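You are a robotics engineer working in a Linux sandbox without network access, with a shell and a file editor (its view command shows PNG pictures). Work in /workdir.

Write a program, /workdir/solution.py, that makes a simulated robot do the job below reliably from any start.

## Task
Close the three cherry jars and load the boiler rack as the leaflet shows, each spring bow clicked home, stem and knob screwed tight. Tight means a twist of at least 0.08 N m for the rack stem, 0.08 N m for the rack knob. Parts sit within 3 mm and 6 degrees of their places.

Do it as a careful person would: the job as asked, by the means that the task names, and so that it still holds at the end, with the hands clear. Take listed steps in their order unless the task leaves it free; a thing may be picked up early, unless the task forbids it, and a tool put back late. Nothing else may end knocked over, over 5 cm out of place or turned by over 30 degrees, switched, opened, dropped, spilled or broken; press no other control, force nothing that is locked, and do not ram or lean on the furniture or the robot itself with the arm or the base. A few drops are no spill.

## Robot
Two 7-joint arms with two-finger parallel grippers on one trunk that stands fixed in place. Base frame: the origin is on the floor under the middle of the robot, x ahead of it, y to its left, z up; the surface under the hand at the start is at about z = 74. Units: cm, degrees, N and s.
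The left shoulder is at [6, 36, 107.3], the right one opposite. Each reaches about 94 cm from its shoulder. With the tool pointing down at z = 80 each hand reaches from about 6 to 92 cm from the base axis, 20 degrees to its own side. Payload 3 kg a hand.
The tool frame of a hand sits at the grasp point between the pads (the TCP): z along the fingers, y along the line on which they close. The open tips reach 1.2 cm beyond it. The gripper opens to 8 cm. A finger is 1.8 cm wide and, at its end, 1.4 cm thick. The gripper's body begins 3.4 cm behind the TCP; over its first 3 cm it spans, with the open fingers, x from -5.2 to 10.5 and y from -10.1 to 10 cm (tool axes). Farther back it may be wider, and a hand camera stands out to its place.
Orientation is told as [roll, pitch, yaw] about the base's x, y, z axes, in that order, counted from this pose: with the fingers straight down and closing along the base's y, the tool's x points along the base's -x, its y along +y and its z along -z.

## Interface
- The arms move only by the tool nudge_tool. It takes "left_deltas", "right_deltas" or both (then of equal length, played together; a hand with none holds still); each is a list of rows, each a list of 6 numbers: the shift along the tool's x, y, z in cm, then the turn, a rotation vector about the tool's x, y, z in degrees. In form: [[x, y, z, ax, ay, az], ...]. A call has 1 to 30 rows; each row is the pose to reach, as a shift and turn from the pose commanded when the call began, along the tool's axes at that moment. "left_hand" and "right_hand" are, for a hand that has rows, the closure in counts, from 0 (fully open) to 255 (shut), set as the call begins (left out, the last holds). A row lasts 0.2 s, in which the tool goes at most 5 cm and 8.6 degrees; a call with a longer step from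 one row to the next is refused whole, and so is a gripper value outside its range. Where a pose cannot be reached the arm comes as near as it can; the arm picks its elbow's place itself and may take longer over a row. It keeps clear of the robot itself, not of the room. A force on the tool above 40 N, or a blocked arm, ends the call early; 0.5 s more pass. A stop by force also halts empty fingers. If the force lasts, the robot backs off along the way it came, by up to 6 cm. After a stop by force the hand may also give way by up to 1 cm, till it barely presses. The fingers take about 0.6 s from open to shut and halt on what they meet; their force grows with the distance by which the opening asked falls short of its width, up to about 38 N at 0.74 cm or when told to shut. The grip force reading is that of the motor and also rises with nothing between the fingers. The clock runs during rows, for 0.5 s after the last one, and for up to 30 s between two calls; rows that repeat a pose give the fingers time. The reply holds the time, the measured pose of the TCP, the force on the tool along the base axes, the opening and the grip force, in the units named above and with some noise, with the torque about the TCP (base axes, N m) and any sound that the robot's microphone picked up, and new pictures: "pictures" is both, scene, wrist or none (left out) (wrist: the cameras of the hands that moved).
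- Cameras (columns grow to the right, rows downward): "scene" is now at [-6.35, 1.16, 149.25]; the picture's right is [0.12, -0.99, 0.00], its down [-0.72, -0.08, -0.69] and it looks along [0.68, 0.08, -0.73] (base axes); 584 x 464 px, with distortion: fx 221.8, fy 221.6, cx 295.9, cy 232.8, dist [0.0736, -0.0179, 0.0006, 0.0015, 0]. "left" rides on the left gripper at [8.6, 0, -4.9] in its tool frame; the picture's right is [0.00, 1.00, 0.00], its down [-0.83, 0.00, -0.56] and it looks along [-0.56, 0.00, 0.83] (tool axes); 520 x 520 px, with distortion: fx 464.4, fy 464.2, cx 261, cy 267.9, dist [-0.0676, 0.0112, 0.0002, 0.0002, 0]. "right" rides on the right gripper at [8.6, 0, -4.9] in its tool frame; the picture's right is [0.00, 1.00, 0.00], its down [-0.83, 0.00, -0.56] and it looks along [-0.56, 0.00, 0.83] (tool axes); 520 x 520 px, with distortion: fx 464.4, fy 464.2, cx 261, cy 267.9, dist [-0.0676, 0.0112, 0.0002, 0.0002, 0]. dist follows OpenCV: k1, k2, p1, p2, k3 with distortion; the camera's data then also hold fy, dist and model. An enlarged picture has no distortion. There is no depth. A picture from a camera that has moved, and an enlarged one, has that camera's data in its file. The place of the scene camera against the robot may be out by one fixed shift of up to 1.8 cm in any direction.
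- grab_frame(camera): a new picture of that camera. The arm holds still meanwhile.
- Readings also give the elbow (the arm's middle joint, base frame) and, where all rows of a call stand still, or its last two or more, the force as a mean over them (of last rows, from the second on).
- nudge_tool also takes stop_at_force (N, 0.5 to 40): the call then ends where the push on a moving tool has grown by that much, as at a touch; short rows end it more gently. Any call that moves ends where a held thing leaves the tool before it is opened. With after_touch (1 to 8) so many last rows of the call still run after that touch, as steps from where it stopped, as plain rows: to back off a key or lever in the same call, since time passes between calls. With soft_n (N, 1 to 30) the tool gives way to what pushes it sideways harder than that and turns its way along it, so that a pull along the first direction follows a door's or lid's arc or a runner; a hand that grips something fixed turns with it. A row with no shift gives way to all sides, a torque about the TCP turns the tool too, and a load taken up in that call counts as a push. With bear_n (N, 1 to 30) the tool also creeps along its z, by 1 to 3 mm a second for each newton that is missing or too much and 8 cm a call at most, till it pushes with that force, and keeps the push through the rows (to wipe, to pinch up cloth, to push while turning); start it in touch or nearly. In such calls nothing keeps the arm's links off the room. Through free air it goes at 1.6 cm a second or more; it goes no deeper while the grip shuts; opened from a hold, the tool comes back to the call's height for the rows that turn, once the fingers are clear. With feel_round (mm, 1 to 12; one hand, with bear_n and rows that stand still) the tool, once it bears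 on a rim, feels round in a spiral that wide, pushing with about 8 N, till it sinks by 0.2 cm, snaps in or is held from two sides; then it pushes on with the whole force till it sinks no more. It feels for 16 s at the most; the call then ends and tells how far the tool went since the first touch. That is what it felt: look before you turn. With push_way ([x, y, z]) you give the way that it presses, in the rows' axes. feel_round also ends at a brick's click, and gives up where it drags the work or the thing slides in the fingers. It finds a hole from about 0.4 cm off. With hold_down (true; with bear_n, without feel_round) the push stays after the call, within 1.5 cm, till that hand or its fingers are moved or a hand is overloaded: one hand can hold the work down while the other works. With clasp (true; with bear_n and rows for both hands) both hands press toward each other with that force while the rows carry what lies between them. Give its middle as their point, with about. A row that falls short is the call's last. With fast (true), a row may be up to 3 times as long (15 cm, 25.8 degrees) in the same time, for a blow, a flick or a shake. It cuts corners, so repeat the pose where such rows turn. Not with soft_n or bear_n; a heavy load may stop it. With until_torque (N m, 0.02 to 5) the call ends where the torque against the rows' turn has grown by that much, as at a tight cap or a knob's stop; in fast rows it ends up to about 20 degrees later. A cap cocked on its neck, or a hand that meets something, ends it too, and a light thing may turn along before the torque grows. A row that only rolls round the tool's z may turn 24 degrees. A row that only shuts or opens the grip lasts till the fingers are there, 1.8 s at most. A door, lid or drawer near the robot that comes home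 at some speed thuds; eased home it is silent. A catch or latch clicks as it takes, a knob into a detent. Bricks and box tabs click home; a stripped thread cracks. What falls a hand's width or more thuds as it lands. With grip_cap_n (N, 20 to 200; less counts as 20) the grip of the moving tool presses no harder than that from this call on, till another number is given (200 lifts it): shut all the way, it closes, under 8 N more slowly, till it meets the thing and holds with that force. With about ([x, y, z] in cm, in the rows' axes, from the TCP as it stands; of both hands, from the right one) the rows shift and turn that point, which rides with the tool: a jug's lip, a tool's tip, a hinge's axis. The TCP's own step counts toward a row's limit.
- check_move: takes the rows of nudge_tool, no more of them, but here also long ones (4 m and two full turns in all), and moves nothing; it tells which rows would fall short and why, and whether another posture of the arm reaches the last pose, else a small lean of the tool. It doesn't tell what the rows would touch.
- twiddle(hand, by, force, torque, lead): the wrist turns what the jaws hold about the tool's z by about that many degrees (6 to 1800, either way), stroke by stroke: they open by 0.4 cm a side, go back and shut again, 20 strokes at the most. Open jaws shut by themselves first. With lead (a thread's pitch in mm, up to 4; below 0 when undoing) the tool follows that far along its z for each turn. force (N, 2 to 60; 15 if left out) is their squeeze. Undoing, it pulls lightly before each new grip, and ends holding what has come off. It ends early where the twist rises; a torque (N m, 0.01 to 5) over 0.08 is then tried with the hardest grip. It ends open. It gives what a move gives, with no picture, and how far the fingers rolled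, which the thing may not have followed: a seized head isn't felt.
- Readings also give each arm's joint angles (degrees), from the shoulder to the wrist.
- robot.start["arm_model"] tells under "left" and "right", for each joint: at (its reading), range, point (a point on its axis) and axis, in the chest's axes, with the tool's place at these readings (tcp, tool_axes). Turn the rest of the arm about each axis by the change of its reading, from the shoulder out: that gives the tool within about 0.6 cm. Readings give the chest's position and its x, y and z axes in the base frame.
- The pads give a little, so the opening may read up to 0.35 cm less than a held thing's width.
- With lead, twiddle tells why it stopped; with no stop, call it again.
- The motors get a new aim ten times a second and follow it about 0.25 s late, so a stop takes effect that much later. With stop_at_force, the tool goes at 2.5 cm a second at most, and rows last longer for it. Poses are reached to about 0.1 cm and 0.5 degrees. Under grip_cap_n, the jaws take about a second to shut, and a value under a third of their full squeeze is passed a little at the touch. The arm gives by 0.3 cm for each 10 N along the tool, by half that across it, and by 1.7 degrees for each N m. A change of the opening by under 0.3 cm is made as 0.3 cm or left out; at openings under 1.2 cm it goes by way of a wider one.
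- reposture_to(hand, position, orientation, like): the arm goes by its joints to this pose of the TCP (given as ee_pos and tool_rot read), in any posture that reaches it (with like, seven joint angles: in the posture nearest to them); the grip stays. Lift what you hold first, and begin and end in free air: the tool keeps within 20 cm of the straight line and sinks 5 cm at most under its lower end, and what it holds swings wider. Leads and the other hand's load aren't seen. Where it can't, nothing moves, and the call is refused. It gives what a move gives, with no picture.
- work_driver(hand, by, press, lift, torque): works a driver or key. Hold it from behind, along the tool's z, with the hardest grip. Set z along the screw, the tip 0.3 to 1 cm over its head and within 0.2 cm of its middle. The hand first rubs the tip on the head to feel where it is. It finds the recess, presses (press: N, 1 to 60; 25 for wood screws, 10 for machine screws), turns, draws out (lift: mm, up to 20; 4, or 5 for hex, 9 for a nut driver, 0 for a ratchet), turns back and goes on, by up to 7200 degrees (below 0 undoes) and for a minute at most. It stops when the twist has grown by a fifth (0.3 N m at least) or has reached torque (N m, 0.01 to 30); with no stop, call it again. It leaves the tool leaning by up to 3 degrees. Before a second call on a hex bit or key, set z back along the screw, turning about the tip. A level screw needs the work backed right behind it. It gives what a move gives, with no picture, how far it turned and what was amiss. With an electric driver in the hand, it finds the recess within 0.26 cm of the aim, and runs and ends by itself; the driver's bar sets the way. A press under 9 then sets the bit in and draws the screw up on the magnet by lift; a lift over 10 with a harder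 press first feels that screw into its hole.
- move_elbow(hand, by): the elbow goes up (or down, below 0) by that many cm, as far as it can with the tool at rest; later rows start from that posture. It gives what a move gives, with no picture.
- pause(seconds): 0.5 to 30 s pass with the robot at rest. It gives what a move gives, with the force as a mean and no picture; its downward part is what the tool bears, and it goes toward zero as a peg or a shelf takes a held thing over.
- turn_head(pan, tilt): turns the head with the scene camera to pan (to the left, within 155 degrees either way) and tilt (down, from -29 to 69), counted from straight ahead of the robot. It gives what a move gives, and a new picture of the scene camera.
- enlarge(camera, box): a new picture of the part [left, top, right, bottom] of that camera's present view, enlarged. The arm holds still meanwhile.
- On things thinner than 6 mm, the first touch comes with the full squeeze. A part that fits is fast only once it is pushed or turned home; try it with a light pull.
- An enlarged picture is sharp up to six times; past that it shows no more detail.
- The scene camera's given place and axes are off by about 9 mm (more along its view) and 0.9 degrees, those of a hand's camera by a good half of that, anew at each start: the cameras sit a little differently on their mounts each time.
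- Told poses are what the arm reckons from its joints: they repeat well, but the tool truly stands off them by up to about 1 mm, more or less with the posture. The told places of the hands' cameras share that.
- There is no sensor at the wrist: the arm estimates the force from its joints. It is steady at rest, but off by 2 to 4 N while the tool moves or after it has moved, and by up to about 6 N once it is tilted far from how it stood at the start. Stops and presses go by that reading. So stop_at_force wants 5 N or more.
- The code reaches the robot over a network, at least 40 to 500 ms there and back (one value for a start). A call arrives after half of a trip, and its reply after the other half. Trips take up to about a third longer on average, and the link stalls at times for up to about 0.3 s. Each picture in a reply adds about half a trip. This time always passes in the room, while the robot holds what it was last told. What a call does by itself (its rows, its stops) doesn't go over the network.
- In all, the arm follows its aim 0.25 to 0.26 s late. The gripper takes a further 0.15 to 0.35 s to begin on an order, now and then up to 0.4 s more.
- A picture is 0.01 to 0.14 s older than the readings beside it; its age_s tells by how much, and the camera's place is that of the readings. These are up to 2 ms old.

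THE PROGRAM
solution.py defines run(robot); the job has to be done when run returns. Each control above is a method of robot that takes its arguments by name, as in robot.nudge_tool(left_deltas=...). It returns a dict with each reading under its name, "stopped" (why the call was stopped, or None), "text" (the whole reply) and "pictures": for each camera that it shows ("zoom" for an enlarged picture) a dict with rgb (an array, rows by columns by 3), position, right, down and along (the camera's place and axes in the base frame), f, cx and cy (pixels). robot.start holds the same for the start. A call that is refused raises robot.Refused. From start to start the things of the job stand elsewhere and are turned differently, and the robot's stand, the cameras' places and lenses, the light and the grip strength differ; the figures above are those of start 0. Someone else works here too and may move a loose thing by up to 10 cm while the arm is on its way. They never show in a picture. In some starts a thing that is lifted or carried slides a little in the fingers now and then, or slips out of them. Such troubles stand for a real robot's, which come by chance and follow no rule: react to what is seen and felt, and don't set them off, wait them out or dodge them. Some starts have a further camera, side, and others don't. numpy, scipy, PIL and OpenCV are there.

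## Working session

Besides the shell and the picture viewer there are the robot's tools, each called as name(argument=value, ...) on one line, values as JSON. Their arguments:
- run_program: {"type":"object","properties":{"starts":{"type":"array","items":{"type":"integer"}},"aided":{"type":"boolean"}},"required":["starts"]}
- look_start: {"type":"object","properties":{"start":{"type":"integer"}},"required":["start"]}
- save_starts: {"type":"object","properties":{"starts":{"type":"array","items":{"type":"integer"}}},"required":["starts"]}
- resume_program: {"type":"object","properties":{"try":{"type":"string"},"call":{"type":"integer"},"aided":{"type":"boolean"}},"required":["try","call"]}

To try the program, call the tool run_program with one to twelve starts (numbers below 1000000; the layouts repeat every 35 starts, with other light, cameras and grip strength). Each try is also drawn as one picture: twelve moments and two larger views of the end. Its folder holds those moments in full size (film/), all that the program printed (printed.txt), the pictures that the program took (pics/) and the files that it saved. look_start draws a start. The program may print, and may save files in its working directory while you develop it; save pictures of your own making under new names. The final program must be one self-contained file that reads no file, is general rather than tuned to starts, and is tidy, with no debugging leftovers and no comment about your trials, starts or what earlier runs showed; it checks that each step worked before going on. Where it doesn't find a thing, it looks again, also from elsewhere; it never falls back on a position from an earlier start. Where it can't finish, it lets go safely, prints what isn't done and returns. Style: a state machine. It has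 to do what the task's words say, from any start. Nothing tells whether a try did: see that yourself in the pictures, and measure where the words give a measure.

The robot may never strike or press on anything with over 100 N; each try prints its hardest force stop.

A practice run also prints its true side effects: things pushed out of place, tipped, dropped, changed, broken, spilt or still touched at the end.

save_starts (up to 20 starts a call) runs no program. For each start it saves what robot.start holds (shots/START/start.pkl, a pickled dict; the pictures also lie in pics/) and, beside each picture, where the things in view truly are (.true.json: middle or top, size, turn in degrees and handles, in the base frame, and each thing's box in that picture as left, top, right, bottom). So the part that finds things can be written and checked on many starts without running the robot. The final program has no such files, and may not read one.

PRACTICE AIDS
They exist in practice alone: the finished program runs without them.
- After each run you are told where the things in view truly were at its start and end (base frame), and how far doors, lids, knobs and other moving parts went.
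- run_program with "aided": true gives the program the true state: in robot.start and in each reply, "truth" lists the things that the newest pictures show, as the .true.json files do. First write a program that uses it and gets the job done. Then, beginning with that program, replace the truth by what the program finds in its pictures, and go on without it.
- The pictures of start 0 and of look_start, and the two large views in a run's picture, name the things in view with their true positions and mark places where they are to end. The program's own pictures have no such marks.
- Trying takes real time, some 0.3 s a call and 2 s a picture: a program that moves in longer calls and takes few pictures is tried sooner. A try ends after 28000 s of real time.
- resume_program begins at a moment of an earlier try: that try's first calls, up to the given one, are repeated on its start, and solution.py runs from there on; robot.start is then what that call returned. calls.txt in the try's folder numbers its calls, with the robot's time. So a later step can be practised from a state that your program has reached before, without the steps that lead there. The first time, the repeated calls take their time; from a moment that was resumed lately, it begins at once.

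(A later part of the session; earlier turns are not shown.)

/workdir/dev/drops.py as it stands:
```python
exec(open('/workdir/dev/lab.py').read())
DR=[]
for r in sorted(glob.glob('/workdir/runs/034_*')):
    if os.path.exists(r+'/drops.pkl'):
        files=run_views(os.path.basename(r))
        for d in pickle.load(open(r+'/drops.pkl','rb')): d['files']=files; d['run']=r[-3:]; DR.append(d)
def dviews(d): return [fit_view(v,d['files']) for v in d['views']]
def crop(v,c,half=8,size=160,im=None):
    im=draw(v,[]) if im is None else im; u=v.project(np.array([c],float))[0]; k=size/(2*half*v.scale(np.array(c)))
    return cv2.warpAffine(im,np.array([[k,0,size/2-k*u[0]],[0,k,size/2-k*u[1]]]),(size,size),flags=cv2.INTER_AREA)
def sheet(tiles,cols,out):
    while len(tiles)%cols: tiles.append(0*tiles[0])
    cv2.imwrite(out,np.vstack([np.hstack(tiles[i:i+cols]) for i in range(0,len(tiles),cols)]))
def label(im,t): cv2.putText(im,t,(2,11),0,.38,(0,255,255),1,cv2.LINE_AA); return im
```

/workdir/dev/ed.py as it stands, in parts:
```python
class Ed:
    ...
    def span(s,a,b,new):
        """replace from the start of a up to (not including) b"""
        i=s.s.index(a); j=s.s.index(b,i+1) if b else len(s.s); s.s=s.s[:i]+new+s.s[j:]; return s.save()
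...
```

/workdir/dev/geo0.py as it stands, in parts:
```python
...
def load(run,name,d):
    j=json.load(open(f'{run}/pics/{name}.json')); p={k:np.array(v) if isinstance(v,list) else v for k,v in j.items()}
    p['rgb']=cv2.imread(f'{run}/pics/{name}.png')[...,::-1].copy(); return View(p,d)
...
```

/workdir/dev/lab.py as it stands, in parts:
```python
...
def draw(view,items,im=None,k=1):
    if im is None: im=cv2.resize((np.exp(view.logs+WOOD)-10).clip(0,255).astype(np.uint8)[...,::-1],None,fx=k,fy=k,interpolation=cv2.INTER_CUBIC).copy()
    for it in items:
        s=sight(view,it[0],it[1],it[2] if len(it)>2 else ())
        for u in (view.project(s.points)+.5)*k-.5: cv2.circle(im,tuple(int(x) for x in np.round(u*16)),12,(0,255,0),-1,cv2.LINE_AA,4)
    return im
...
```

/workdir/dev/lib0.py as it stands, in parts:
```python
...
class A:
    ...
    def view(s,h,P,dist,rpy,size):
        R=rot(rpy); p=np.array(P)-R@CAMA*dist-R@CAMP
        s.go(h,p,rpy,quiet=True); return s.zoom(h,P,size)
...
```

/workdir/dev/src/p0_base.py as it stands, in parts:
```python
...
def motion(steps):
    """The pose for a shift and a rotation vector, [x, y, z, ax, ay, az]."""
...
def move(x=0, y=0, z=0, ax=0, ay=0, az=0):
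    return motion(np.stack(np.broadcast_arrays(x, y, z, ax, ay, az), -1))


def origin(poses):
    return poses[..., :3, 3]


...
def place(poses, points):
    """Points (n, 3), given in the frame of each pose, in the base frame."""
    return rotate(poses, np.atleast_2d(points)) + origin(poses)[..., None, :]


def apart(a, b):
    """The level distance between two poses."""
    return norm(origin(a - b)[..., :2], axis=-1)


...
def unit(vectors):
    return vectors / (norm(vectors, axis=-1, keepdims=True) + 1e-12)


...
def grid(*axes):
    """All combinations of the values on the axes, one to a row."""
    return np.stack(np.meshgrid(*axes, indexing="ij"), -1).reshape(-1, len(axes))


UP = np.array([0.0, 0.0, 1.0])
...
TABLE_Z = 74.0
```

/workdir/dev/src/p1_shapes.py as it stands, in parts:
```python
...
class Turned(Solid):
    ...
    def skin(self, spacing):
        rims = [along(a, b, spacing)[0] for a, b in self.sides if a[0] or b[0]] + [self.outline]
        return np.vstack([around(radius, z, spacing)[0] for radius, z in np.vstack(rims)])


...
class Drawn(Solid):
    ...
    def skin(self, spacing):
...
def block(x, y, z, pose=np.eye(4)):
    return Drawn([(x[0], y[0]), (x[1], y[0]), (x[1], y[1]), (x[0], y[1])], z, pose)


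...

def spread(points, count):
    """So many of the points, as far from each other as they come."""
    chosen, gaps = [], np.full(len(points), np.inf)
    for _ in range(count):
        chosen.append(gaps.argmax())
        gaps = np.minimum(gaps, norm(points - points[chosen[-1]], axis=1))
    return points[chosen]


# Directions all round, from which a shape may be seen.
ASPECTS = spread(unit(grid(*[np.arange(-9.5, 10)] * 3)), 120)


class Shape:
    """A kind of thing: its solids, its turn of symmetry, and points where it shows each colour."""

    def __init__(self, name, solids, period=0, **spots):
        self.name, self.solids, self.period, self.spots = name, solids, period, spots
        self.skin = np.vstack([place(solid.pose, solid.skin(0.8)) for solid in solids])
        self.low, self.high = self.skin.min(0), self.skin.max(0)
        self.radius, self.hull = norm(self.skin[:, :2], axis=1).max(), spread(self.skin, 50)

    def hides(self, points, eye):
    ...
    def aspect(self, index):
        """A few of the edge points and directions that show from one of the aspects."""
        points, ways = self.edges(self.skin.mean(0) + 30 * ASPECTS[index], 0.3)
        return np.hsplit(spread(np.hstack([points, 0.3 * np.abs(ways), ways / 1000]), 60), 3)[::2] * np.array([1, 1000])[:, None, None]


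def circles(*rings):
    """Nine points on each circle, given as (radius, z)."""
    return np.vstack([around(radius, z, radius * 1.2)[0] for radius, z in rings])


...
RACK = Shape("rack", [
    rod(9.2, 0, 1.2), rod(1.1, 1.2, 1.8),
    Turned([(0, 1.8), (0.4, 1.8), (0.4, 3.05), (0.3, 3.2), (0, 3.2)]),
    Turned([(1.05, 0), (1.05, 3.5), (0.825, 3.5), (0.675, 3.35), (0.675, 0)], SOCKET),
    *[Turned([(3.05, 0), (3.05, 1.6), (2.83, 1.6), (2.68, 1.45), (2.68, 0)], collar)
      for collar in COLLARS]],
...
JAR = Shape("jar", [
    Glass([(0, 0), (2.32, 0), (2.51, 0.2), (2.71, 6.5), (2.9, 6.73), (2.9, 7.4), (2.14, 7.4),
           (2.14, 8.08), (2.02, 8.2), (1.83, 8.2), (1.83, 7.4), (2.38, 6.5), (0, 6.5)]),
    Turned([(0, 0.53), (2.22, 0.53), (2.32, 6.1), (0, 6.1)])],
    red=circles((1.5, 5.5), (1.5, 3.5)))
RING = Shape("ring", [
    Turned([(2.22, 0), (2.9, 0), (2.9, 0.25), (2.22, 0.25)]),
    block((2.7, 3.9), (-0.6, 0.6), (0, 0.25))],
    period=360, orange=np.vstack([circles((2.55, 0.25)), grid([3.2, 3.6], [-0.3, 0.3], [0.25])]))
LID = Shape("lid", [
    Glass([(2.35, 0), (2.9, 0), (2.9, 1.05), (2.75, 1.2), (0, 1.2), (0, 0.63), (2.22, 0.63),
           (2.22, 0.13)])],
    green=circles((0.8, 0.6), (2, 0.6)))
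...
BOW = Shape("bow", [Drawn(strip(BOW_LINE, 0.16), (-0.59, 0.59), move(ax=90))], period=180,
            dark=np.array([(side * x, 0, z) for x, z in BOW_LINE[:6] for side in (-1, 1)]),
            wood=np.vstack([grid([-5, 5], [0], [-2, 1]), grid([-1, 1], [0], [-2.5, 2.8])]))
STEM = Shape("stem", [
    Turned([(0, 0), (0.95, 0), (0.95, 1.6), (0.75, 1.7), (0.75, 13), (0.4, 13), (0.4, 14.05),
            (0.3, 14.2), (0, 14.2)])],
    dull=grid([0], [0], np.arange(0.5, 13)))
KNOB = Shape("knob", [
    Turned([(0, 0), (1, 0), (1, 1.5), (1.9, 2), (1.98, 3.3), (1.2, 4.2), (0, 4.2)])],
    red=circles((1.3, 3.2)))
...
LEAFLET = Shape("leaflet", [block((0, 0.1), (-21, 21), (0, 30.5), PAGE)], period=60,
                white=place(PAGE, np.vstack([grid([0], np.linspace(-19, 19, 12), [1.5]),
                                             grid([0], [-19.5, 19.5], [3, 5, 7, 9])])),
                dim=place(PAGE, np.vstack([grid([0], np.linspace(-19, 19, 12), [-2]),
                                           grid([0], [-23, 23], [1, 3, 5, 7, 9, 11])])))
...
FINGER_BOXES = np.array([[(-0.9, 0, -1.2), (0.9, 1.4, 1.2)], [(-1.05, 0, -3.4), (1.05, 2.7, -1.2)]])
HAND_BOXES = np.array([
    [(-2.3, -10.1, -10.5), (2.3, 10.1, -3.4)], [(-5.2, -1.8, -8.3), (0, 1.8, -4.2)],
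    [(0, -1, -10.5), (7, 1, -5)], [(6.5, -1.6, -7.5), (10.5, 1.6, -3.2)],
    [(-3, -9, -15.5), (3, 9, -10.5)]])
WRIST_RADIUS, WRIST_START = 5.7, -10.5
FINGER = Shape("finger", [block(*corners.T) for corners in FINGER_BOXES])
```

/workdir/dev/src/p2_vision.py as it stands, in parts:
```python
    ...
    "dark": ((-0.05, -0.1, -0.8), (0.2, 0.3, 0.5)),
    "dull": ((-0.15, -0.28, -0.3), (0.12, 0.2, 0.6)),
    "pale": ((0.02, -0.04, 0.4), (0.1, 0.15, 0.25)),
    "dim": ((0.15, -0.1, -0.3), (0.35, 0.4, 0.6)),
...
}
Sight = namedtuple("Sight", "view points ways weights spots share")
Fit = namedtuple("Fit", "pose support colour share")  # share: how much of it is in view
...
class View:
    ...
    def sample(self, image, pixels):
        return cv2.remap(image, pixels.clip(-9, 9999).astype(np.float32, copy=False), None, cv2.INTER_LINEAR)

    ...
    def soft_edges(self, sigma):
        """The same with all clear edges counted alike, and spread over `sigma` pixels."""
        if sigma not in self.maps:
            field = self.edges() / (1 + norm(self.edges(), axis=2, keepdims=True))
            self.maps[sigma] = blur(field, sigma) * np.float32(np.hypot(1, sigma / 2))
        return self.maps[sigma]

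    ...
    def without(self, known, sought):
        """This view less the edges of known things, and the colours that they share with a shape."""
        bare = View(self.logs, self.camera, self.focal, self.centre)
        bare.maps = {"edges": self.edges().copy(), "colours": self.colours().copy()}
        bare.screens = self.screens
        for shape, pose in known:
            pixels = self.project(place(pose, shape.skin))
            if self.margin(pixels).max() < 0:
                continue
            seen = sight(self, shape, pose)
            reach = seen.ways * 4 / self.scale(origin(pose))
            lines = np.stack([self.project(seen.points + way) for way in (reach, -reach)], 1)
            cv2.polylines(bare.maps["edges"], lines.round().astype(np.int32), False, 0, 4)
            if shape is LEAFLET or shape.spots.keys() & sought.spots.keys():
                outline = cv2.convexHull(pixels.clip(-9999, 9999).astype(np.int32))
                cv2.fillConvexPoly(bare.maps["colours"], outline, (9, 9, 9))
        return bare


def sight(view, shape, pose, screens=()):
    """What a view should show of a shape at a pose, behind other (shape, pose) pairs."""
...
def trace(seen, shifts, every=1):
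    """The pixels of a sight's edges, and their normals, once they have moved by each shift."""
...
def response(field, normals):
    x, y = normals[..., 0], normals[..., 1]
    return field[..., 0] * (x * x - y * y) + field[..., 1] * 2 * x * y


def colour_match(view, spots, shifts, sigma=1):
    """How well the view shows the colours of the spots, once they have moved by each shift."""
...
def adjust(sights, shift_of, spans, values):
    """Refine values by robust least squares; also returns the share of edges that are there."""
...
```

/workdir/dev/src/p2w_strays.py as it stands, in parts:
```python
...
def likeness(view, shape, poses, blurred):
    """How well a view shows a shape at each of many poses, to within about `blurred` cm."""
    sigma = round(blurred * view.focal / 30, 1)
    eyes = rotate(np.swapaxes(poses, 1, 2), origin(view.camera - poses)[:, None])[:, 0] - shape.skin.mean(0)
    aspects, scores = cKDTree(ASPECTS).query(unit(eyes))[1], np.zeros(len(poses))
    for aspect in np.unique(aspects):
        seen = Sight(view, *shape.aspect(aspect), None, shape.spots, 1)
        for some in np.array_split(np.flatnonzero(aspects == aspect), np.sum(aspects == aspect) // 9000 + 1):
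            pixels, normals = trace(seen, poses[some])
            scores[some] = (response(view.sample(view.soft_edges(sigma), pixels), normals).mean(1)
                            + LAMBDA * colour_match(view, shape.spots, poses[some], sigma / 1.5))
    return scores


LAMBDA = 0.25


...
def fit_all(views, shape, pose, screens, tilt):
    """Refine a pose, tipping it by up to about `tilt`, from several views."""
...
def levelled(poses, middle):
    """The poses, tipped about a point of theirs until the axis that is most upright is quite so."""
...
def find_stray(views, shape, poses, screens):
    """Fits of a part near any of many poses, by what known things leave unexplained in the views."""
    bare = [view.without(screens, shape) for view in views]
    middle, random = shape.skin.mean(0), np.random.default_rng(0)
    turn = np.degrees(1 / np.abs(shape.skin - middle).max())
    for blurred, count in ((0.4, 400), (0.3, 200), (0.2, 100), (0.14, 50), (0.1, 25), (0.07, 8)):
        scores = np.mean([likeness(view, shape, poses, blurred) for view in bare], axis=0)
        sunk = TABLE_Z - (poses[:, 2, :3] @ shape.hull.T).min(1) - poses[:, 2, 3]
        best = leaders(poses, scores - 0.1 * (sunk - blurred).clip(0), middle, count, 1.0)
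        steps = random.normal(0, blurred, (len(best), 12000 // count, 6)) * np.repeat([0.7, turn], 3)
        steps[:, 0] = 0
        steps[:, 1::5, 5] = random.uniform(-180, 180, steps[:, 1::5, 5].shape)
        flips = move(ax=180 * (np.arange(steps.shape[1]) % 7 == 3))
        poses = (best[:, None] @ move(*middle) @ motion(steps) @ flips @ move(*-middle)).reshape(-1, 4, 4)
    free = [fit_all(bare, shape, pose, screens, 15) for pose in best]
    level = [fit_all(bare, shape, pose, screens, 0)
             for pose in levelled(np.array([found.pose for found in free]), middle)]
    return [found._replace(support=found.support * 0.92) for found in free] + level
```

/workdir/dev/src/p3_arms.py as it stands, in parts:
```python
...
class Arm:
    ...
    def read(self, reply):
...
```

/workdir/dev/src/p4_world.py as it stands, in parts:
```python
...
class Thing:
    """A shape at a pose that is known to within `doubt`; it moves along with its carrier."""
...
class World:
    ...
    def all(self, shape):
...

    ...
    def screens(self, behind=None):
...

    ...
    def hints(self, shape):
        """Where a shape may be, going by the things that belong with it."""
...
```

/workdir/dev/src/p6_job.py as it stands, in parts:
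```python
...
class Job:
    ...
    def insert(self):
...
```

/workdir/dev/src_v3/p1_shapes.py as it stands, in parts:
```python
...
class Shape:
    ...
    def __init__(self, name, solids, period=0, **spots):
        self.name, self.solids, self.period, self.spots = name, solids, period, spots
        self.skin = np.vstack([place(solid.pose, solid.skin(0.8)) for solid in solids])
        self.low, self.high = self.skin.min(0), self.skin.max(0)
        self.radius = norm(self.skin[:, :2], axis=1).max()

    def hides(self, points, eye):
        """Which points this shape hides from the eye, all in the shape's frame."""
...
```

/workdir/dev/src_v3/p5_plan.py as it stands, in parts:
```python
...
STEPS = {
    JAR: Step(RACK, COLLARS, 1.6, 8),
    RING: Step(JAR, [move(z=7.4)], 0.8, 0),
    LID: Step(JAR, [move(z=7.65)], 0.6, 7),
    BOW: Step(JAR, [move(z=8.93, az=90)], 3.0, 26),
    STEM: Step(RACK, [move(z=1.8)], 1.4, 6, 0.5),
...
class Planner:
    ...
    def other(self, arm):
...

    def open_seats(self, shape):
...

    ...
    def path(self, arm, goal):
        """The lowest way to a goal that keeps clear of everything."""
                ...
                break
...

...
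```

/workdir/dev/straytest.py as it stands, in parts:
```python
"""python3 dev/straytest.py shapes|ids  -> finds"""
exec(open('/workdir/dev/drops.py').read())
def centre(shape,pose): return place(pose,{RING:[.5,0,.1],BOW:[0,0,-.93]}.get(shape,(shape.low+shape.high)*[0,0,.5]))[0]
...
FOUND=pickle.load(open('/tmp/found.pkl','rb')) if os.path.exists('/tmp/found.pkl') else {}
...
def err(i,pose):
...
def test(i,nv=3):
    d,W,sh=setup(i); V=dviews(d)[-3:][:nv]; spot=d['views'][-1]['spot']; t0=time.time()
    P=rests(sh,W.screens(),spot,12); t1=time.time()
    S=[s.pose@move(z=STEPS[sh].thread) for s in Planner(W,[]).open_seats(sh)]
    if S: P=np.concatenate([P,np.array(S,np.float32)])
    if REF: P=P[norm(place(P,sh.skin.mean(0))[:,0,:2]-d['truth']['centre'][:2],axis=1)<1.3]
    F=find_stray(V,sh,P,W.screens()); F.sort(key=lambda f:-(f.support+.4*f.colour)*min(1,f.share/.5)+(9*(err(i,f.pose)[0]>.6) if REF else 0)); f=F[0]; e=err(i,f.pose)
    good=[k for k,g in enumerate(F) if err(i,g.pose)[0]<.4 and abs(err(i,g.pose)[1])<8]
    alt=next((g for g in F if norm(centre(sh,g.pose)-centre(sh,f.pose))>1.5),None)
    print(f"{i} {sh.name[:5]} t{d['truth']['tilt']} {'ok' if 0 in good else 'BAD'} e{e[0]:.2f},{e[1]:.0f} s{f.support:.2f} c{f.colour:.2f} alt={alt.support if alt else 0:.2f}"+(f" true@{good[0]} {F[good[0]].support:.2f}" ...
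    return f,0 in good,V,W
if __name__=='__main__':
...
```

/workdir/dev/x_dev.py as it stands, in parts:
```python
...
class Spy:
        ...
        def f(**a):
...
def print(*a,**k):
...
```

View /tmp/a.png

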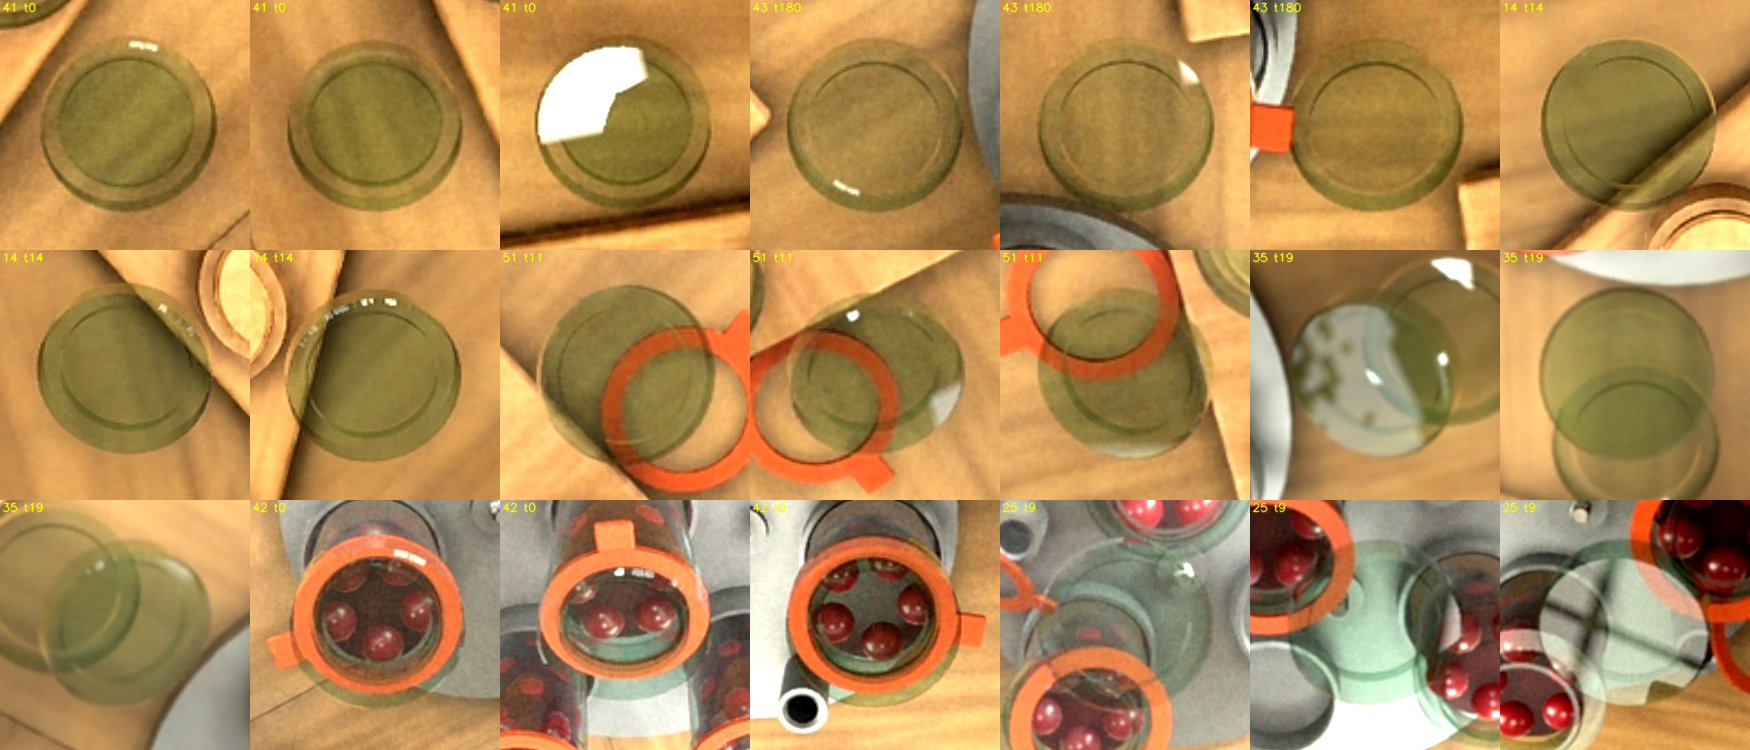

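```bash
cd /workdir; python3 - <<'E'
import sys; sys.path.insert(0,'/workdir/dev'); from ed import Ed
e=Ed('p2w')
e.rep('''            scores[some] = (response(view.sample(view.soft_edges(sigma), pixels), normals).mean(1)
                            + LAMBDA * colour_match(view, shape.spots, poses[some], sigma / 1.5))
    return scores


LAMBDA = 0.25
''','''            scores[some] = response(view.sample(view.soft_edges(sigma), pixels), normals).mean(1)
    return (scores + 0.08) * (0.5 + colour_match(view, shape.spots, poses, sigma / 1.5))
''')
e.span('''    free = [fit_all''',None,'''    fits = [fit_all(bare, shape, pose, screens, 15) for pose in best]
    for pose in levelled(np.array([found.pose for found in fits]), middle):
        if abs(place(pose, shape.skin)[:, 2].min() - TABLE_Z) < 0.3:
            found = fit_all(bare, shape, pose, screens, 0)
            fits.append(found._replace(support=1.1 * found.support))
    best = max(fits, key=lambda found: found.support * (0.5 + found.colour) * min(found.share, 0.5))
    return best._replace(pose=fit_all(views, shape, best.pose, screens, 2).pose)
''')
e=Ed('/workdir/dev/straytest.py')
e.span("    if S: P=","    return f,0 in","""    f=find_stray(V,sh,P,W.screens()); e=err(i,f.pose); ok=e[0]<.4 and abs(e[1])<8; txt=''
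    S=[s for s in S if norm(origin(s)[:2]-spot[:2])<8]
    if S and sh in (LID,BOW,RING):
        g=find_stray(V,sh,(np.array(S)[:,None]@move(*grid([-1.2,-.6,0,.6,1.2],[-1.2,-.6,0,.6,1.2],[0,.6]).T)).reshape(-1,4,4),W.screens()); h=err(i,g.pose); txt=f" SEAT e{h[0]:.2f},{h[1]:.0f} s{g.support:.2f}"
    print(f"{i} {sh.name[:5]} t{d['truth']['tilt']} {'ok' if ok else 'BAD'} e{e[0]:.2f},{e[1]:.0f} s{f.support:.2f} c{f.colour:.2f}"+txt,flush=True)
""").rep("return f,0 in good,V,W","return f,ok,V,W")
E
cat > /tmp/st.sh <<'E'
export OMP_NUM_THREADS=1; cd /workdir; (python3 dev/straytest.py ring,jar,knob,stem,thermometer > /tmp/o1 2>&1 & python3 dev/straytest.py lid,bow > /tmp/o2 2>&1; wait); cat /tmp/o1 /tmp/o2 | sort -k2,2 -s | sed 's/0\././g' | paste -sd';'
E
bash /tmp/st.sh; python3 - <<'E'
__name__='x'
exec(open('/workdir/dev/straytest.py').read())
O={**pickle.load(open('/tmp/out_lid.pkl','rb')),**pickle.load(open('/tmp/out_ring.pkl','rb'))}; tiles=[]
for i in (19,28,31,15,25,42):
    d=DR[i]; V=dviews(d)[-3:]; f=O[i][0]; sh=SH[d['shape']]; c=centre(sh,f.pose)
    for v in V[:2]: tiles.append(label(crop(v,c,8.5 if sh is STEM else 6,290,im=draw(v,[(sh,f.pose)])),str(i)))
sheet(tiles,6,'/tmp/a.png')
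E
```

```text
             ~~~~^^^;                      ~~~~~~~~^^^^^^^^^^^^^^^^^^^^^^^^^^^^^;                                    ~~~~~~~~~~~~^^^^^^^^^^^^^^^^^^^^^^^^^^^^^^^^^^^^^^^;             ~~~~~~~~~~~^^^^^^^^^^^^^^^^^^^^^^^^^^^^^^^^^^^^^^^^^^^^^^^^^^^^^^;           ~~~~~~~~~^^^^^^^^^^^^^^^^^^^^^^^^^^^^^^^^^^^^^^^^^^^^^^^^^^^^^^^^^^^^^^^^^^^^^^^^^^^^^^^^^^^^^;;             ~~~~^^^;                      ~~~~~~~~^^^^^^^^^^^^^^^^^^^^^^^^^^^^^;                                    ~~~~~~~~~~~~^^^^^^^^^^^^^^^^^^^^^^^^^^^^^^^^^^^^^^^;             ~~~~~~~~~~~^^^^^^^^^^^^^^^^^^^^^^^^^^^^^^^^^^^^^^^^^^^^^^^^^^^^^^;           ~~~~~~~~~^^^^^^^^^^^^^^^^^^^^^^^^^^^^^^^^^^^^^^^^^^^^^^^^^^^^^^^^^^^^^^^^^^^^^^^^^^^^^^^^^^^^^;;  File "/workdir/dev/src/p2_vision.py", line 206, in colour_match;  File "/workdir/dev/src/p2_vision.py", line 109, in sample;  File "/workdir/dev/src/p2_vision.py", line 206, in colour_match;  File "/workdir/dev/src/p2_vision.py", line 109, in sample;  File "/workdir/dev/src/p2w_strays.py", line 86, in find_stray;  File "/workdir/dev/src/p2w_strays.py", line 47, in likeness;  File "/workdir/dev/src/p2w_strays.py", line 86, in find_stray;  File "/workdir/dev/src/p2w_strays.py", line 47, in likeness;  File "/workdir/dev/straytest.py", line 32, in <module>;  File "/workdir/dev/straytest.py", line 22, in test;  File "/workdir/dev/straytest.py", line 32, in <module>;  File "/workdir/dev/straytest.py", line 22, in test;Traceback (most recent call last):;Traceback (most recent call last):;    return (scores + .08) * (.5 + colour_match(view, shape.spots, poses, sigma / 1.5));    return (scores + .08) * (.5 + colour_match(view, shape.spots, poses, sigma / 1.5));    match *= view.sample(view.tint(tint, sigma), view.project(points, shifts)).mean(1);    match *= view.sample(view.tint(tint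, sigma), view.project(points, shifts)).mean(1);    scores = np.mean([likeness(view, shape, poses, blurred) for view in bare], axis=0);    scores = np.mean([likeness(view, shape, poses, blurred) for view in bare], axis=0);cv2.error: OpenCV(4.12.0) /io/opencv/modules/imgproc/src/imgwarp.cpp:1713: error: (-215:Assertion failed) dst.cols < SHRT_MAX && dst.rows < SHRT_MAX && src.cols < SHRT_MAX && src.rows < SHRT_MAX in function 'remap';cv2.error: OpenCV(4.12.0) /io/opencv/modules/imgproc/src/imgwarp.cpp:1713: error: (-215:Assertion failed) dst.cols < SHRT_MAX && dst.rows < SHRT_MAX && src.cols < SHRT_MAX && src.rows < SHRT_MAX in function 'remap';    return cv2.remap(image, pixels.clip(-9, 9999).astype(np.float32, copy=False), None, cv2.INTER_LINEAR);    return cv2.remap(image, pixels.clip(-9, 9999).astype(np.float32, copy=False), None, cv2.INTER_LINEAR);    f=find_stray(V,sh,P,W.screens()); e=err(i,f.pose); ok=e[0]<.4 and abs(e[1])<8; txt='';    f=find_stray(V,sh,P,W.screens()); e=err(i,f.pose); ok=e[0]<.4 and abs(e[1])<8; txt='';    f,ok,V,W=test(i); out[i]=(f,ok);    f,ok,V,W=test(i); out[i]=(f,ok)
```

View /tmp/a.png

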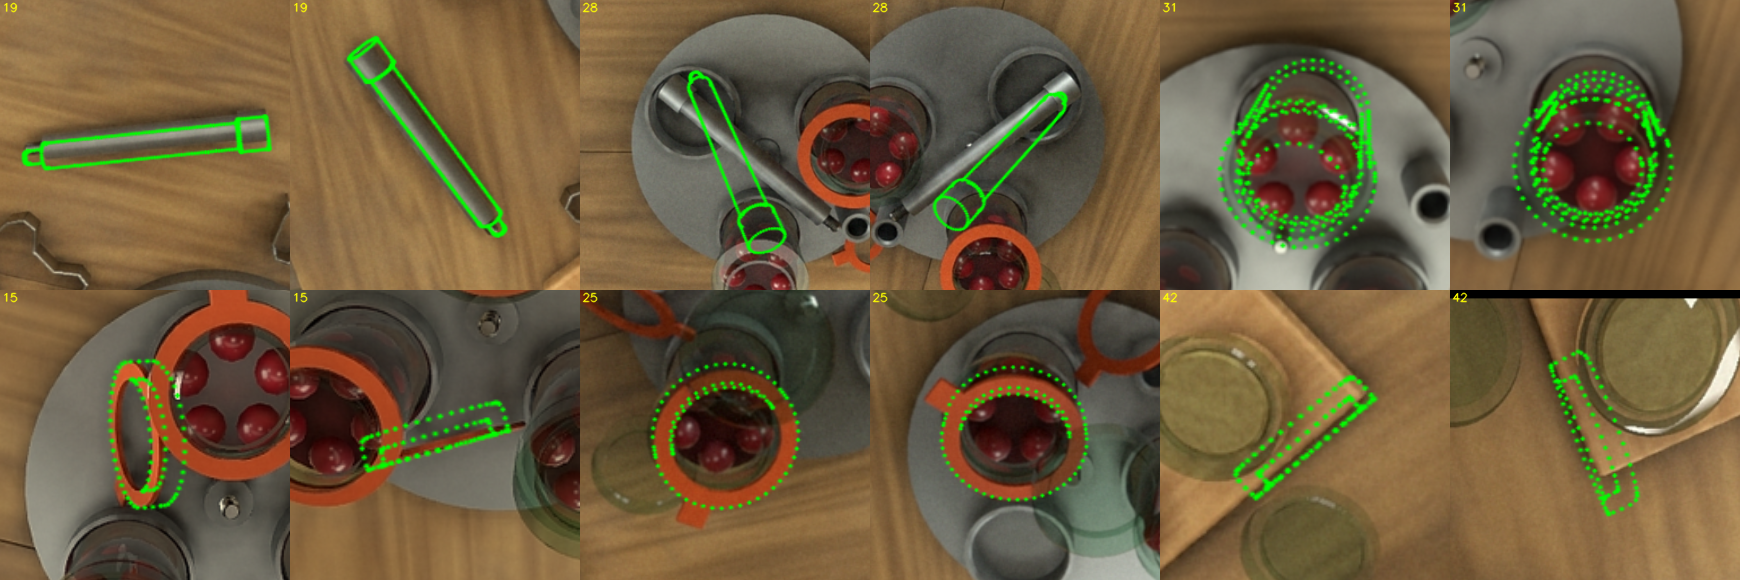

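```bash
cd /workdir; python3 - <<'E'
import sys; sys.path.insert(0,'/workdir/dev'); from ed import Ed
e=Ed('p2w')
e.rep('''            scores[some] = response(view.sample(view.soft_edges(sigma), pixels), normals).mean(1)
    return (scores + 0.08) * (0.5 + colour_match(view, shape.spots, poses, sigma / 1.5))
''','''            edges = response(view.sample(view.soft_edges(sigma), pixels), normals).mean(1)
            scores[some] = (edges + 0.08) * (0.5 + colour_match(view, shape.spots, poses[some], sigma / 1.5))
    return scores
''')
E
cat > /tmp/st.sh <<'E'
export OMP_NUM_THREADS=1; cd /workdir; (python3 dev/straytest.py ring,jar,knob,stem,thermometer > /tmp/o1 2>/tmp/e1 & python3 dev/straytest.py lid,bow > /tmp/o2 2>/tmp/e2; wait); cat /tmp/o1 /tmp/o2 | sort -k2,2 -s | sed 's/0\././g' | paste -sd';'; tail -n 3 /tmp/e1 | cut -c1-200
E
bash /tmp/st.sh
```

```text
5 bow t0 BAD e8.06,101 s.29 c.06 SEAT e.13,0 s.41;6 bow t98 ok e.13,-1 s.66 c.20 SEAT e9.03,-81 s.20;7 bow t90 ok e.09,0 s.66 c.17;16 bow t90 ok e.06,-0 s.81 c.49;17 bow t0 BAD e7.70,81 s.29 c.04 SEAT e.13,0 s.37;18 bow t90 ok e.12,0 s.75 c.49 SEAT e15.00,-76 s.18;26 bow t90 ok e.11,1 s.63 c.17;27 bow t90 ok e.03,0 s.79 c.34;36 bow t90 ok e.13,-0 s.73 c.41 SEAT e12.06,-51 s.19;37 bow t90 ok e.27,0 s.64 c.36;44 bow t90 ok e.14,-0 s.81 c.43 SEAT e13.91,-71 s.18;45 bow t107 ok e.17,-1 s.62 c.27;46 bow t0 BAD e14.58,94 s.17 c.23 SEAT e.04,0 s.36;53 bow t90 ok e.14,-0 s.54 c.00 SEAT e8.25,-65 s.22;54 bow t90 ok e.18,0 s.82 c.48;22 jar t87 ok e.12,3 s.53 c.24;31 jar t0 BAD e.42,8 s.41 c.57;49 jar t87 ok e.25,3 s.59 c.29;9 knob t180 ok e.11,-0 s.92 c.42;20 knob t124 ok e.09,0 s.46 c.69;29 knob t86 ok e.12,-1 s.73 c.53;39 knob t30 ok e.09,-1 s.76 c.57;47 knob t33 ok e.11,-1 s.72 c.65;55 knob t0 ok e.16,0 s.60 c.57;2 lid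 t34 ok e.11,0 s.53 c.60;3 lid t20 BAD e.47,147 s.39 c.44;4 lid t22 BAD e.39,13 s.44 c.35;13 lid t54 ok e.12,0 s.52 c.43;14 lid t14 ok e.11,3 s.51 c.44;15 lid t0 BAD e8.62,70 s.37 c.00 SEAT e.34,178 s.36;24 lid t180 ok e.03,-0 s.58 c.27 SEAT e11.31,-8 s.27;25 lid t9 BAD e4.30,157 s.32 c.01 SEAT e4.52,150 s.36;34 lid t180 ok e.13,-0 s.54 c.21 SEAT e13.16,-4 s.23;35 lid t19 BAD e.24,149 s.39 c.29;41 lid t0 ok e.06,0 s.64 c.85;42 lid t0 BAD e14.86,90 s.24 c.01 SEAT e.53,156 s.32;43 lid t180 ok e.01,-0 s.64 c.28 SEAT e1.86,-25 s.18;51 lid t11 BAD e.14,158 s.46 c.55;52 lid t156 ok e.12,2 s.43 c.44;0 ring t0 ok e.08,0 s.85 c.99;1 ring t0 ok e.13,3 s.23 c.99 SEAT e.13,4 s.23;11 ring t0 ok e.09,4 s.25 c.99 SEAT e.10,6 s.25;12 ring t29 ok e.10,1 s.69 c.92;23 ring t133 ok e.05,1 s.65 c.50;32 ring t21 ok e.08,1 s.68 c.63;33 ring t0 ok e.09,4 s.24 c.97 SEAT e.06,4 s.23;50 ring t0 ok e.08,0 s.82 c.99;8 stem t0 ok e.13,0 s.31 c.88;19 stem t91 BAD e.49,-1 s.46 c.98;28 stem t81 BAD e3.74,64 s.22 c.63;38 stem t0 ok e.08,0 s.41 c.83;10 therm t0 BAD e12.93,89 s.33 c.00;21 therm t89 ok e.08,1 s.68 c.26;30 therm t89 ok e.21,1 s.74 c.33;40 therm t94 ok e.10,-2 s.53 c.24;48 therm t89 ok e.09,1 s.70 c.47;56 therm t4 ok e.36,-3 s.55 c.23
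```

```bash
cd /workdir; cat > dev/src/p2w_strays.py <<'E'


# ------------------------------------------------------------------------------------------------
# Finding a part that may lie any way up
# ------------------------------------------------------------------------------------------------

def rests(shape, others, spot, reach):
    """Poses about a spot in which a part could rest on the table or on (shape, pose) pairs."""
    cell, count = 0.4, int((reach + 9) / 0.4)
    heights = np.full((2 * count + 1, 2 * count + 1), TABLE_Z, np.float32)
    points = np.vstack([place(pose, other.skin) for other, pose in others])
    cells = np.round((points[:, :2] - spot[:2]) / cell).astype(int) + count
    inside = (np.abs(cells - count) <= count).all(1)
    np.maximum.at(heights, tuple(cells[inside].T), points[inside, 2])
    heights = cv2.morphologyEx(heights, cv2.MORPH_CLOSE, np.ones((3, 3)))

    def index(offsets):
        return np.round(offsets[..., :2] / cell).astype(int) @ [len(heights), 1]

    offsets = grid(*[np.arange(-reach, reach + 0.1, 2 * cell)] * 2)
    offsets = offsets[norm(offsets, axis=1) <= reach]
    step, spins = (15, np.arange(0, 180, 15)) if shape is BOW else (9, [0])
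    turns = (move(az=np.arange(0, 360, step)[:, None, None])
             @ move(ax=np.arange(0, 181, step)[:, None]) @ move(az=spins) @ move(*-shape.centre))
    beneath = index(offsets + count * cell)
    levels = np.reshape([(heights.take(beneath + index(hull)[:, None]) - hull[:, 2:]).max(0)
                         for hull in place(turns, shape.hull).reshape(-1, len(shape.hull), 3)
                         .astype(np.float32)], (*turns.shape[:3], -1))
    # A part rests where no small tipping would let it sink any lower.
    stable = levels <= minimum_filter(levels, (1, 3, 3, 1), mode=["nearest"] * 2 + ["wrap"] * 2)
    stable[:, [0, -1], 1:] = False
    *turn, offset = np.nonzero(stable)
    poses = turns[tuple(turn)]
    poses[:, :3, 3] += np.column_stack([spot[:2] + offsets[offset], levels[stable]])
    return poses


def likeness(view, shape, poses, slack):
    """How well a view shows a shape at each of many poses, to within about `slack` cm."""
    sigma, scores = round(slack * view.focal / 30, 1), np.zeros(len(poses))
    eyes = np.einsum("nij,ni->nj", poses[:, :3, :3], origin(view.camera - poses)) - shape.centre
    aspects = cKDTree(ASPECTS).query(unit(eyes))[1]
    for aspect in np.unique(aspects):
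        seen, alike = Sight(view, *shape.aspect(aspect)), np.flatnonzero(aspects == aspect)
        for some in np.array_split(alike, len(alike) // 9000 + 1):
            pixels, normals = trace(seen, poses[some])
            edges = response(view.sample(view.soft_edges(sigma), pixels), normals).mean(1)
            colour = colour_match(view, shape.spots, poses[some], sigma / 1.5)
            scores[some] = (edges + 0.08) * (0.5 + colour)
    return scores


def likeliest(views, shape, poses, flips):
    """The few poses that best match the views, bred in ever smaller steps from those given."""
    random = np.random.default_rng(0)
    scale = np.repeat([0.7, np.degrees(1 / np.abs(shape.skin - shape.centre).max())], 3)
    for slack, count in ((0.4, 400), (0.3, 200), (0.2, 100), (0.14, 50), (0.1, 25), (0.07, 8)):
        sunk = TABLE_Z - (poses[:, 2, :3] @ shape.hull.T).min(1) - poses[:, 2, 3]
        scores = np.mean([likeness(view, shape, poses, slack) for view in views], axis=0)
        best = poses[np.argsort(0.1 * (sunk - slack).clip(0) - scores)[:60 * count]]
        kinds = np.column_stack([place(best, shape.centre)[:, 0], 1.5 * best[:, :3, 2]]) // 1
        best = best[np.sort(np.unique(kinds, axis=0, return_index=True)[1])[:count]]
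        steps = random.normal(0, slack, (12000 // count, len(best), 6)) * scale
        steps[0] = 0
        steps[1::5, :, 5] = random.uniform(-180, 180, steps[1::5].shape[:2])
        turns = motion(steps)
        turns[3::7] = turns[3::7] @ move(ax=180 * flips)
        poses = (best @ move(*shape.centre) @ turns @ move(*-shape.centre)).reshape(-1, 4, 4)
    return best


def fit_all(views, shape, pose, screens, tilt):
    """Refine a pose from several views, tipping it by up to about `tilt`."""
    pivot = move(*place(pose, shape.centre)[0])
    sights = [seen for seen in (sight(view, shape, pose, screens) for view in views)
              if len(seen.points) > 15]
    if not sights:
        return Fit(pose, 0, 0, 0)
    values, support = adjust(sights, lambda values: pivot @ motion(values) @ inv(pivot),
                             np.array([1, 1, 1, tilt, tilt, 15]), np.zeros(6))
    shift = pivot @ motion(values) @ inv(pivot)
    colour = np.mean([colour_match(seen.view, seen.spots, shift[None]) for seen in sights])
    return Fit(shift @ pose, support, colour, sum(seen.share for seen in sights) / len(views))


def levelled(shape, pose):
    """A pose, tipped about the shape's centre until its most upright axis is quite upright."""
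    axis = pose[:3, np.abs(pose[2, :3]).argmax()]
    turn = unit(np.cross(axis * axis[2], UP)) * np.degrees(np.arccos(min(abs(axis[2]), 1)))
    pivot = move(*place(pose, shape.centre)[0])
    return pivot @ move(0, 0, 0, *turn) @ inv(pivot) @ pose


def tidied(shape, pose):
    """Of the poses in which a shape looks the same, the one with its z and y most nearly up."""
    if shape is RING:
        return pose if pose[2, 2] > 0 else pose @ move(z=0.25, ax=180)
    spin, period = np.degrees(np.arctan2(-pose[2, 0], pose[2, 1])), shape.period or 1
    return pose @ move(az=period * round(spin / period))


def find_stray(views, shape, known, spot, reach, places):
    """The pose of a part that rests about a spot or in one of some places, and how sure that is.

    It goes by what the known (shape, pose) pairs leave unexplained in the views.
    """
    bare = [view.without(known, shape) for view in views]
    poses = list(likeliest(bare, shape, rests(shape, known, spot, reach), flips=True))
    if places:
        about = move(*grid(*[np.arange(-1.2, 1.3, 0.6)] * 2, [0, 0.6]).T)[:, None] @ places
        poses += list(likeliest(bare, shape, about.reshape(-1, 4, 4), flips=False))
    fits = [fit_all(bare, shape, pose, known, 15) for pose in poses]
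    # A part hides in its place, and a flat rest on the table is likelier than a tilted one.
    odds = [1.5 if any(norm(found.pose[:3, 2:] - pose[:3, 2:]) < 1.5 for pose in places) else 1
            for found in fits]
    for pose in [levelled(shape, found.pose) for found in fits]:
        if abs(place(pose, shape.skin)[:, 2].min() - TABLE_Z) < 0.3:
            fits.append(fit_all(bare, shape, pose, known, 0))
            odds.append(1.1)
    merits = [odd * found.support * (0.5 + found.colour) * min(2 * found.share, 1)
              for odd, found in zip(odds, fits)]
    pose = fit_all(views, shape, fits[np.argmax(merits)].pose, known, 2).pose
    return tidied(shape, pose), max(merits)
E
python3 - <<'E'
import sys; sys.path.insert(0,'/workdir/dev'); from ed import Ed
e=Ed('p1')
e.span('''def spread(''','''class Shape:''','''def spread(points, count):
    """The indices of so many of the points, as far from each other as they come."""
    chosen, gaps = [], np.full(len(points), np.inf)
    for _ in range(count):
        chosen.append(gaps.argmax())
        gaps = np.minimum(gaps, norm(points - points[chosen[-1]], axis=1))
    return chosen


# Directions all round, from which a shape may be seen.
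ASPECTS = unit(grid(*[np.arange(-9.5, 10)] * 3))
ASPECTS = ASPECTS[spread(ASPECTS, 120)]


''')
e.rep('''        self.radius, self.hull = norm(self.skin[:, :2], axis=1).max(), spread(self.skin, 50)
''','''        self.radius = norm(self.skin[:, :2], axis=1).max()
        self.centre, self.hull = self.skin.mean(0), self.skin[spread(self.skin, 50)]
''')
e.span('''        points, ways = self.edges(self.skin.mean''','''

def circles''','''        points, ways = self.edges(self.centre + 30 * ASPECTS[index], 0.3)
        few = spread(np.hstack([points, 0.3 * np.abs(ways)]), 60)
        return points[few], ways[few]
''')
e.rep("    dull=grid(","    grey=grid(")
e.rep('''FINGER = Shape("finger", [block(*corners.T) for corners in FINGER_BOXES])''','''FINGER = Shape("finger", [block(*corners.T) for corners in FINGER_BOXES])
HAND = Shape("hand", [block(*corners.T) for corners in HAND_BOXES])''')
e=Ed('p2_')
e.rep('''    "dull": ((-0.15, -0.28, -0.3), (0.12, 0.2, 0.6)),\n''','')
e.rep('''"view points ways weights spots share")''','''"view points ways weights spots share", defaults=[None] * 3)''')
e=Ed('/workdir/dev/straytest.py')
e.span("    P=rests(","    return f,ok","""    S=[s.pose@move(z=STEPS[sh].thread) for s in Planner(W,[]).open_seats(sh)]+W.hints(sh); S=[s for s in S if norm(origin(s)[:2]-spot[:2])<12 and all(apart(s,t.pose)>2 for t in W.all(sh))]
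    p,m=find_stray(V,sh,W.screens(),spot,12,S); f=Fit(p,m,0,0); e=err(i,p); ok=e[0]<.4 and abs(e[1])<8
    print(f"{i} {sh.name[:5]} {'' if ok else 'BAD e%.2f,%.0f '%e}m{m:.2f}",flush=True)
""")
E
bash /tmp/st.sh
```

```text
5 bow m.32;6 bow m.46;7 bow m.44;16 bow m.81;17 bow m.31;18 bow m.75;26 bow m.42;27 bow m.66;36 bow m.67;37 bow m.56;44 bow m.76;45 bow m.47;46 bow m.29;53 bow m.27;54 bow m.80;22 jar m.39;31 jar m.68;49 jar m.46;9 knob m.84;20 knob m.55;29 knob m.75;39 knob m1.22;47 knob m.82;55 knob m.96;2 lid m.59;3 lid BAD e.53,146 m.37;4 lid BAD e.45,14 m.37;13 lid BAD e8.89,-48 m.92;14 lid BAD e.26,13 m.43;15 lid BAD e9.84,15 m.28;24 lid m.46;25 lid BAD e4.30,1 m.24;34 lid BAD e8.41,-174 m.77;35 lid BAD e1.92,-16 m.85;41 lid m.87;42 lid m.20;43 lid BAD e8.72,-169 m.58;51 lid BAD e15.51,-5 m.96;52 lid m.41;0 ring m1.27;1 ring m.51;11 ring m.56;12 ring m.97;23 ring m.67;32 ring m.77;33 ring m.53;50 ring m1.23;8 stem m.23;19 stem m.72;28 stem BAD e3.50,64 m.14;38 stem m.25;10 therm m.66;21 therm m.52;30 therm m.61;40 therm m.40;48 therm m.68;56 therm m.81
```

```bash
cd /workdir; python3 - <<'E'
__name__='x'
exec(open('/workdir/dev/straytest.py').read())
O={**pickle.load(open('/tmp/out_lid.pkl','rb')),**pickle.load(open('/tmp/out_ring.pkl','rb'))}; tiles=[]
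for i in (13,34,35,43,51,15):
    d=DR[i]; V=dviews(d)[-3:]; f=O[i][0]; sh=SH[d['shape']]; c=centre(sh,f.pose); print(i,c,sorted(FOUND).count(i-1))
    for v in V[:1]: tiles.append(label(crop(v,c,8,290,im=draw(v,[(sh,f.pose)])),str(i)))
sheet(tiles,6,'/tmp/a.png')
E
```

```text
13 [ 64.03 -27.32  75.86] 1
34 [59.6  -9.75 76.14] 1
35 [59.58 -9.81 76.11] 1
43 [60.12 -4.69 75.77] 1
51 [ 68.73 -34.64  75.94] 1
15 [54.46 -0.37 83.72] 1
```

View /tmp/a.png

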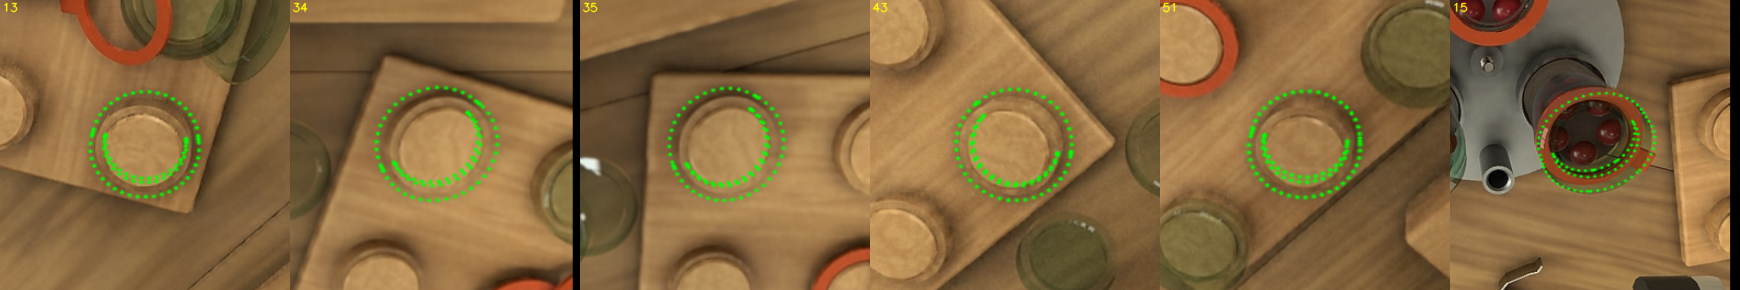

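```bash
cd /workdir; python3 - <<'E'
import sys; sys.path.insert(0,'/workdir/dev'); from ed import Ed
e=Ed('p2w')
e.rep('''    shift = pivot @ motion(values) @ inv(pivot)
    colour = np.mean([colour_match(seen.view, seen.spots, shift[None]) for seen in sights])
    return Fit(shift @ pose, support''','''    pose = pivot @ motion(values) @ inv(pivot) @ pose
    colour = np.mean([colour_match(seen.view, shape.spots, pose[None]) for seen in sights])
    return Fit(pose, support''')
Ed('p1').rep("    grey=grid([0], [0], np","    dull=grid([0], [0], np")
e=Ed('p2_')
e.rep('''    "pale":''','''    "dull": ((-0.15, -0.28, -0.3), (0.12, 0.2, 0.6)),\n    "pale":''')
e.rep("if shape is LEAFLET or shape.spots.keys() & sought.spots.keys():","if shape in (sought, LEAFLET) or {shape, sought} in ({JAR, KNOB}, {RACK, STEM}):")
e=Ed('/workdir/dev/straytest.py')
e.rep("    print(f\"{i} {sh.name[:5]} {''","""    txt=''
    if 'neg' in sys.argv and (ok or i in FOUND):
        W.things.append(Thing(sh,p if ok else FOUND[i],.1)); S=[s for s in S if apart(s,W.things[-1].pose)>2]; q,m2=find_stray(V,sh,W.screens(),spot,12,S); txt='/%.2f'%m2+(str(origin(q).round()) if m2>.17 else '')
    print(f\"{i} {sh.name[:5]} {''""").rep('m{m:.2f}",','m{m:.2f}"+txt,')
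E
sed -i 's/thermometer >/thermometer $1 >/; s/lid,bow >/lid,bow $1 >/' /tmp/st.sh; bash /tmp/st.sh neg
```

```text
5 bow m.31/.11;6 bow m.43/.16;7 bow m.41/.15;16 bow m.81/.11;17 bow m.31/.17;18 bow m.73/.10;26 bow m.42/.13;27 bow m.66/.14;36 bow m.59/.15;37 bow m.56/.12;44 bow m.76/.13;45 bow m.43/.18[5.  1. 75.];46 bow m.28/.14;53 bow m.27/.15;54 bow m.80/.11;22 jar m.39/.10;31 jar m.68/.08;49 jar m.46/.14;9 knob m.84/.12;20 knob m.55/.13;29 knob m.75/.10;39 knob m1.22/.11;47 knob m.82/.12;55 knob m.96/.11;2 lid m.59/.24[ 59. -13.  76.];3 lid BAD e.53,146 m.37/.16;4 lid BAD e.45,14 m.37/.20[61. -8. 76.];13 lid m.48/.31[ 64. -27.  75.];14 lid BAD e.26,13 m.43/.20[ 65. -28.  76.];15 lid BAD e9.84,15 m.28/.28[55. -. 83.];24 lid m.45/.18[58.  6. 82.];25 lid BAD e4.30,1 m.24/.22[58.  6. 82.];34 lid m.39/.26[ 6. -1.  76.];35 lid BAD e.22,144 m.32/.29[ 6. -1.  76.];41 lid m.87/.13;42 lid m.20/.12;43 lid m.50/.26[6. -5. 75.];51 lid BAD e.19,160 m.49/.33[ 69. -35.  75.];52 lid m.41/.15;0 ring m1.27/.22[ 47. -18.  76.];1 ring m.51/.26[51. 11. 76.];11 ring m.56/.16;12 ring m.97/.30[ 51. -32.  76.];23 ring m.62/.21[56. -9. 77.];32 ring m.77/.20[ 47. -24.  76.];33 ring m.53/.20[63.  2. 77.];50 ring m1.23/.24[ 72. -29.  77.];8 stem m.23/.14;19 stem BAD e.49,-1 m.69/.17;28 stem BAD e3.48,63 m.14/.11;38 stem m.28/.10;10 therm m.66/.15;21 therm m.52/.17;30 therm m.61/.12;40 therm m.38/.08;48 therm m.68/.12;56 therm m.81/.15
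```

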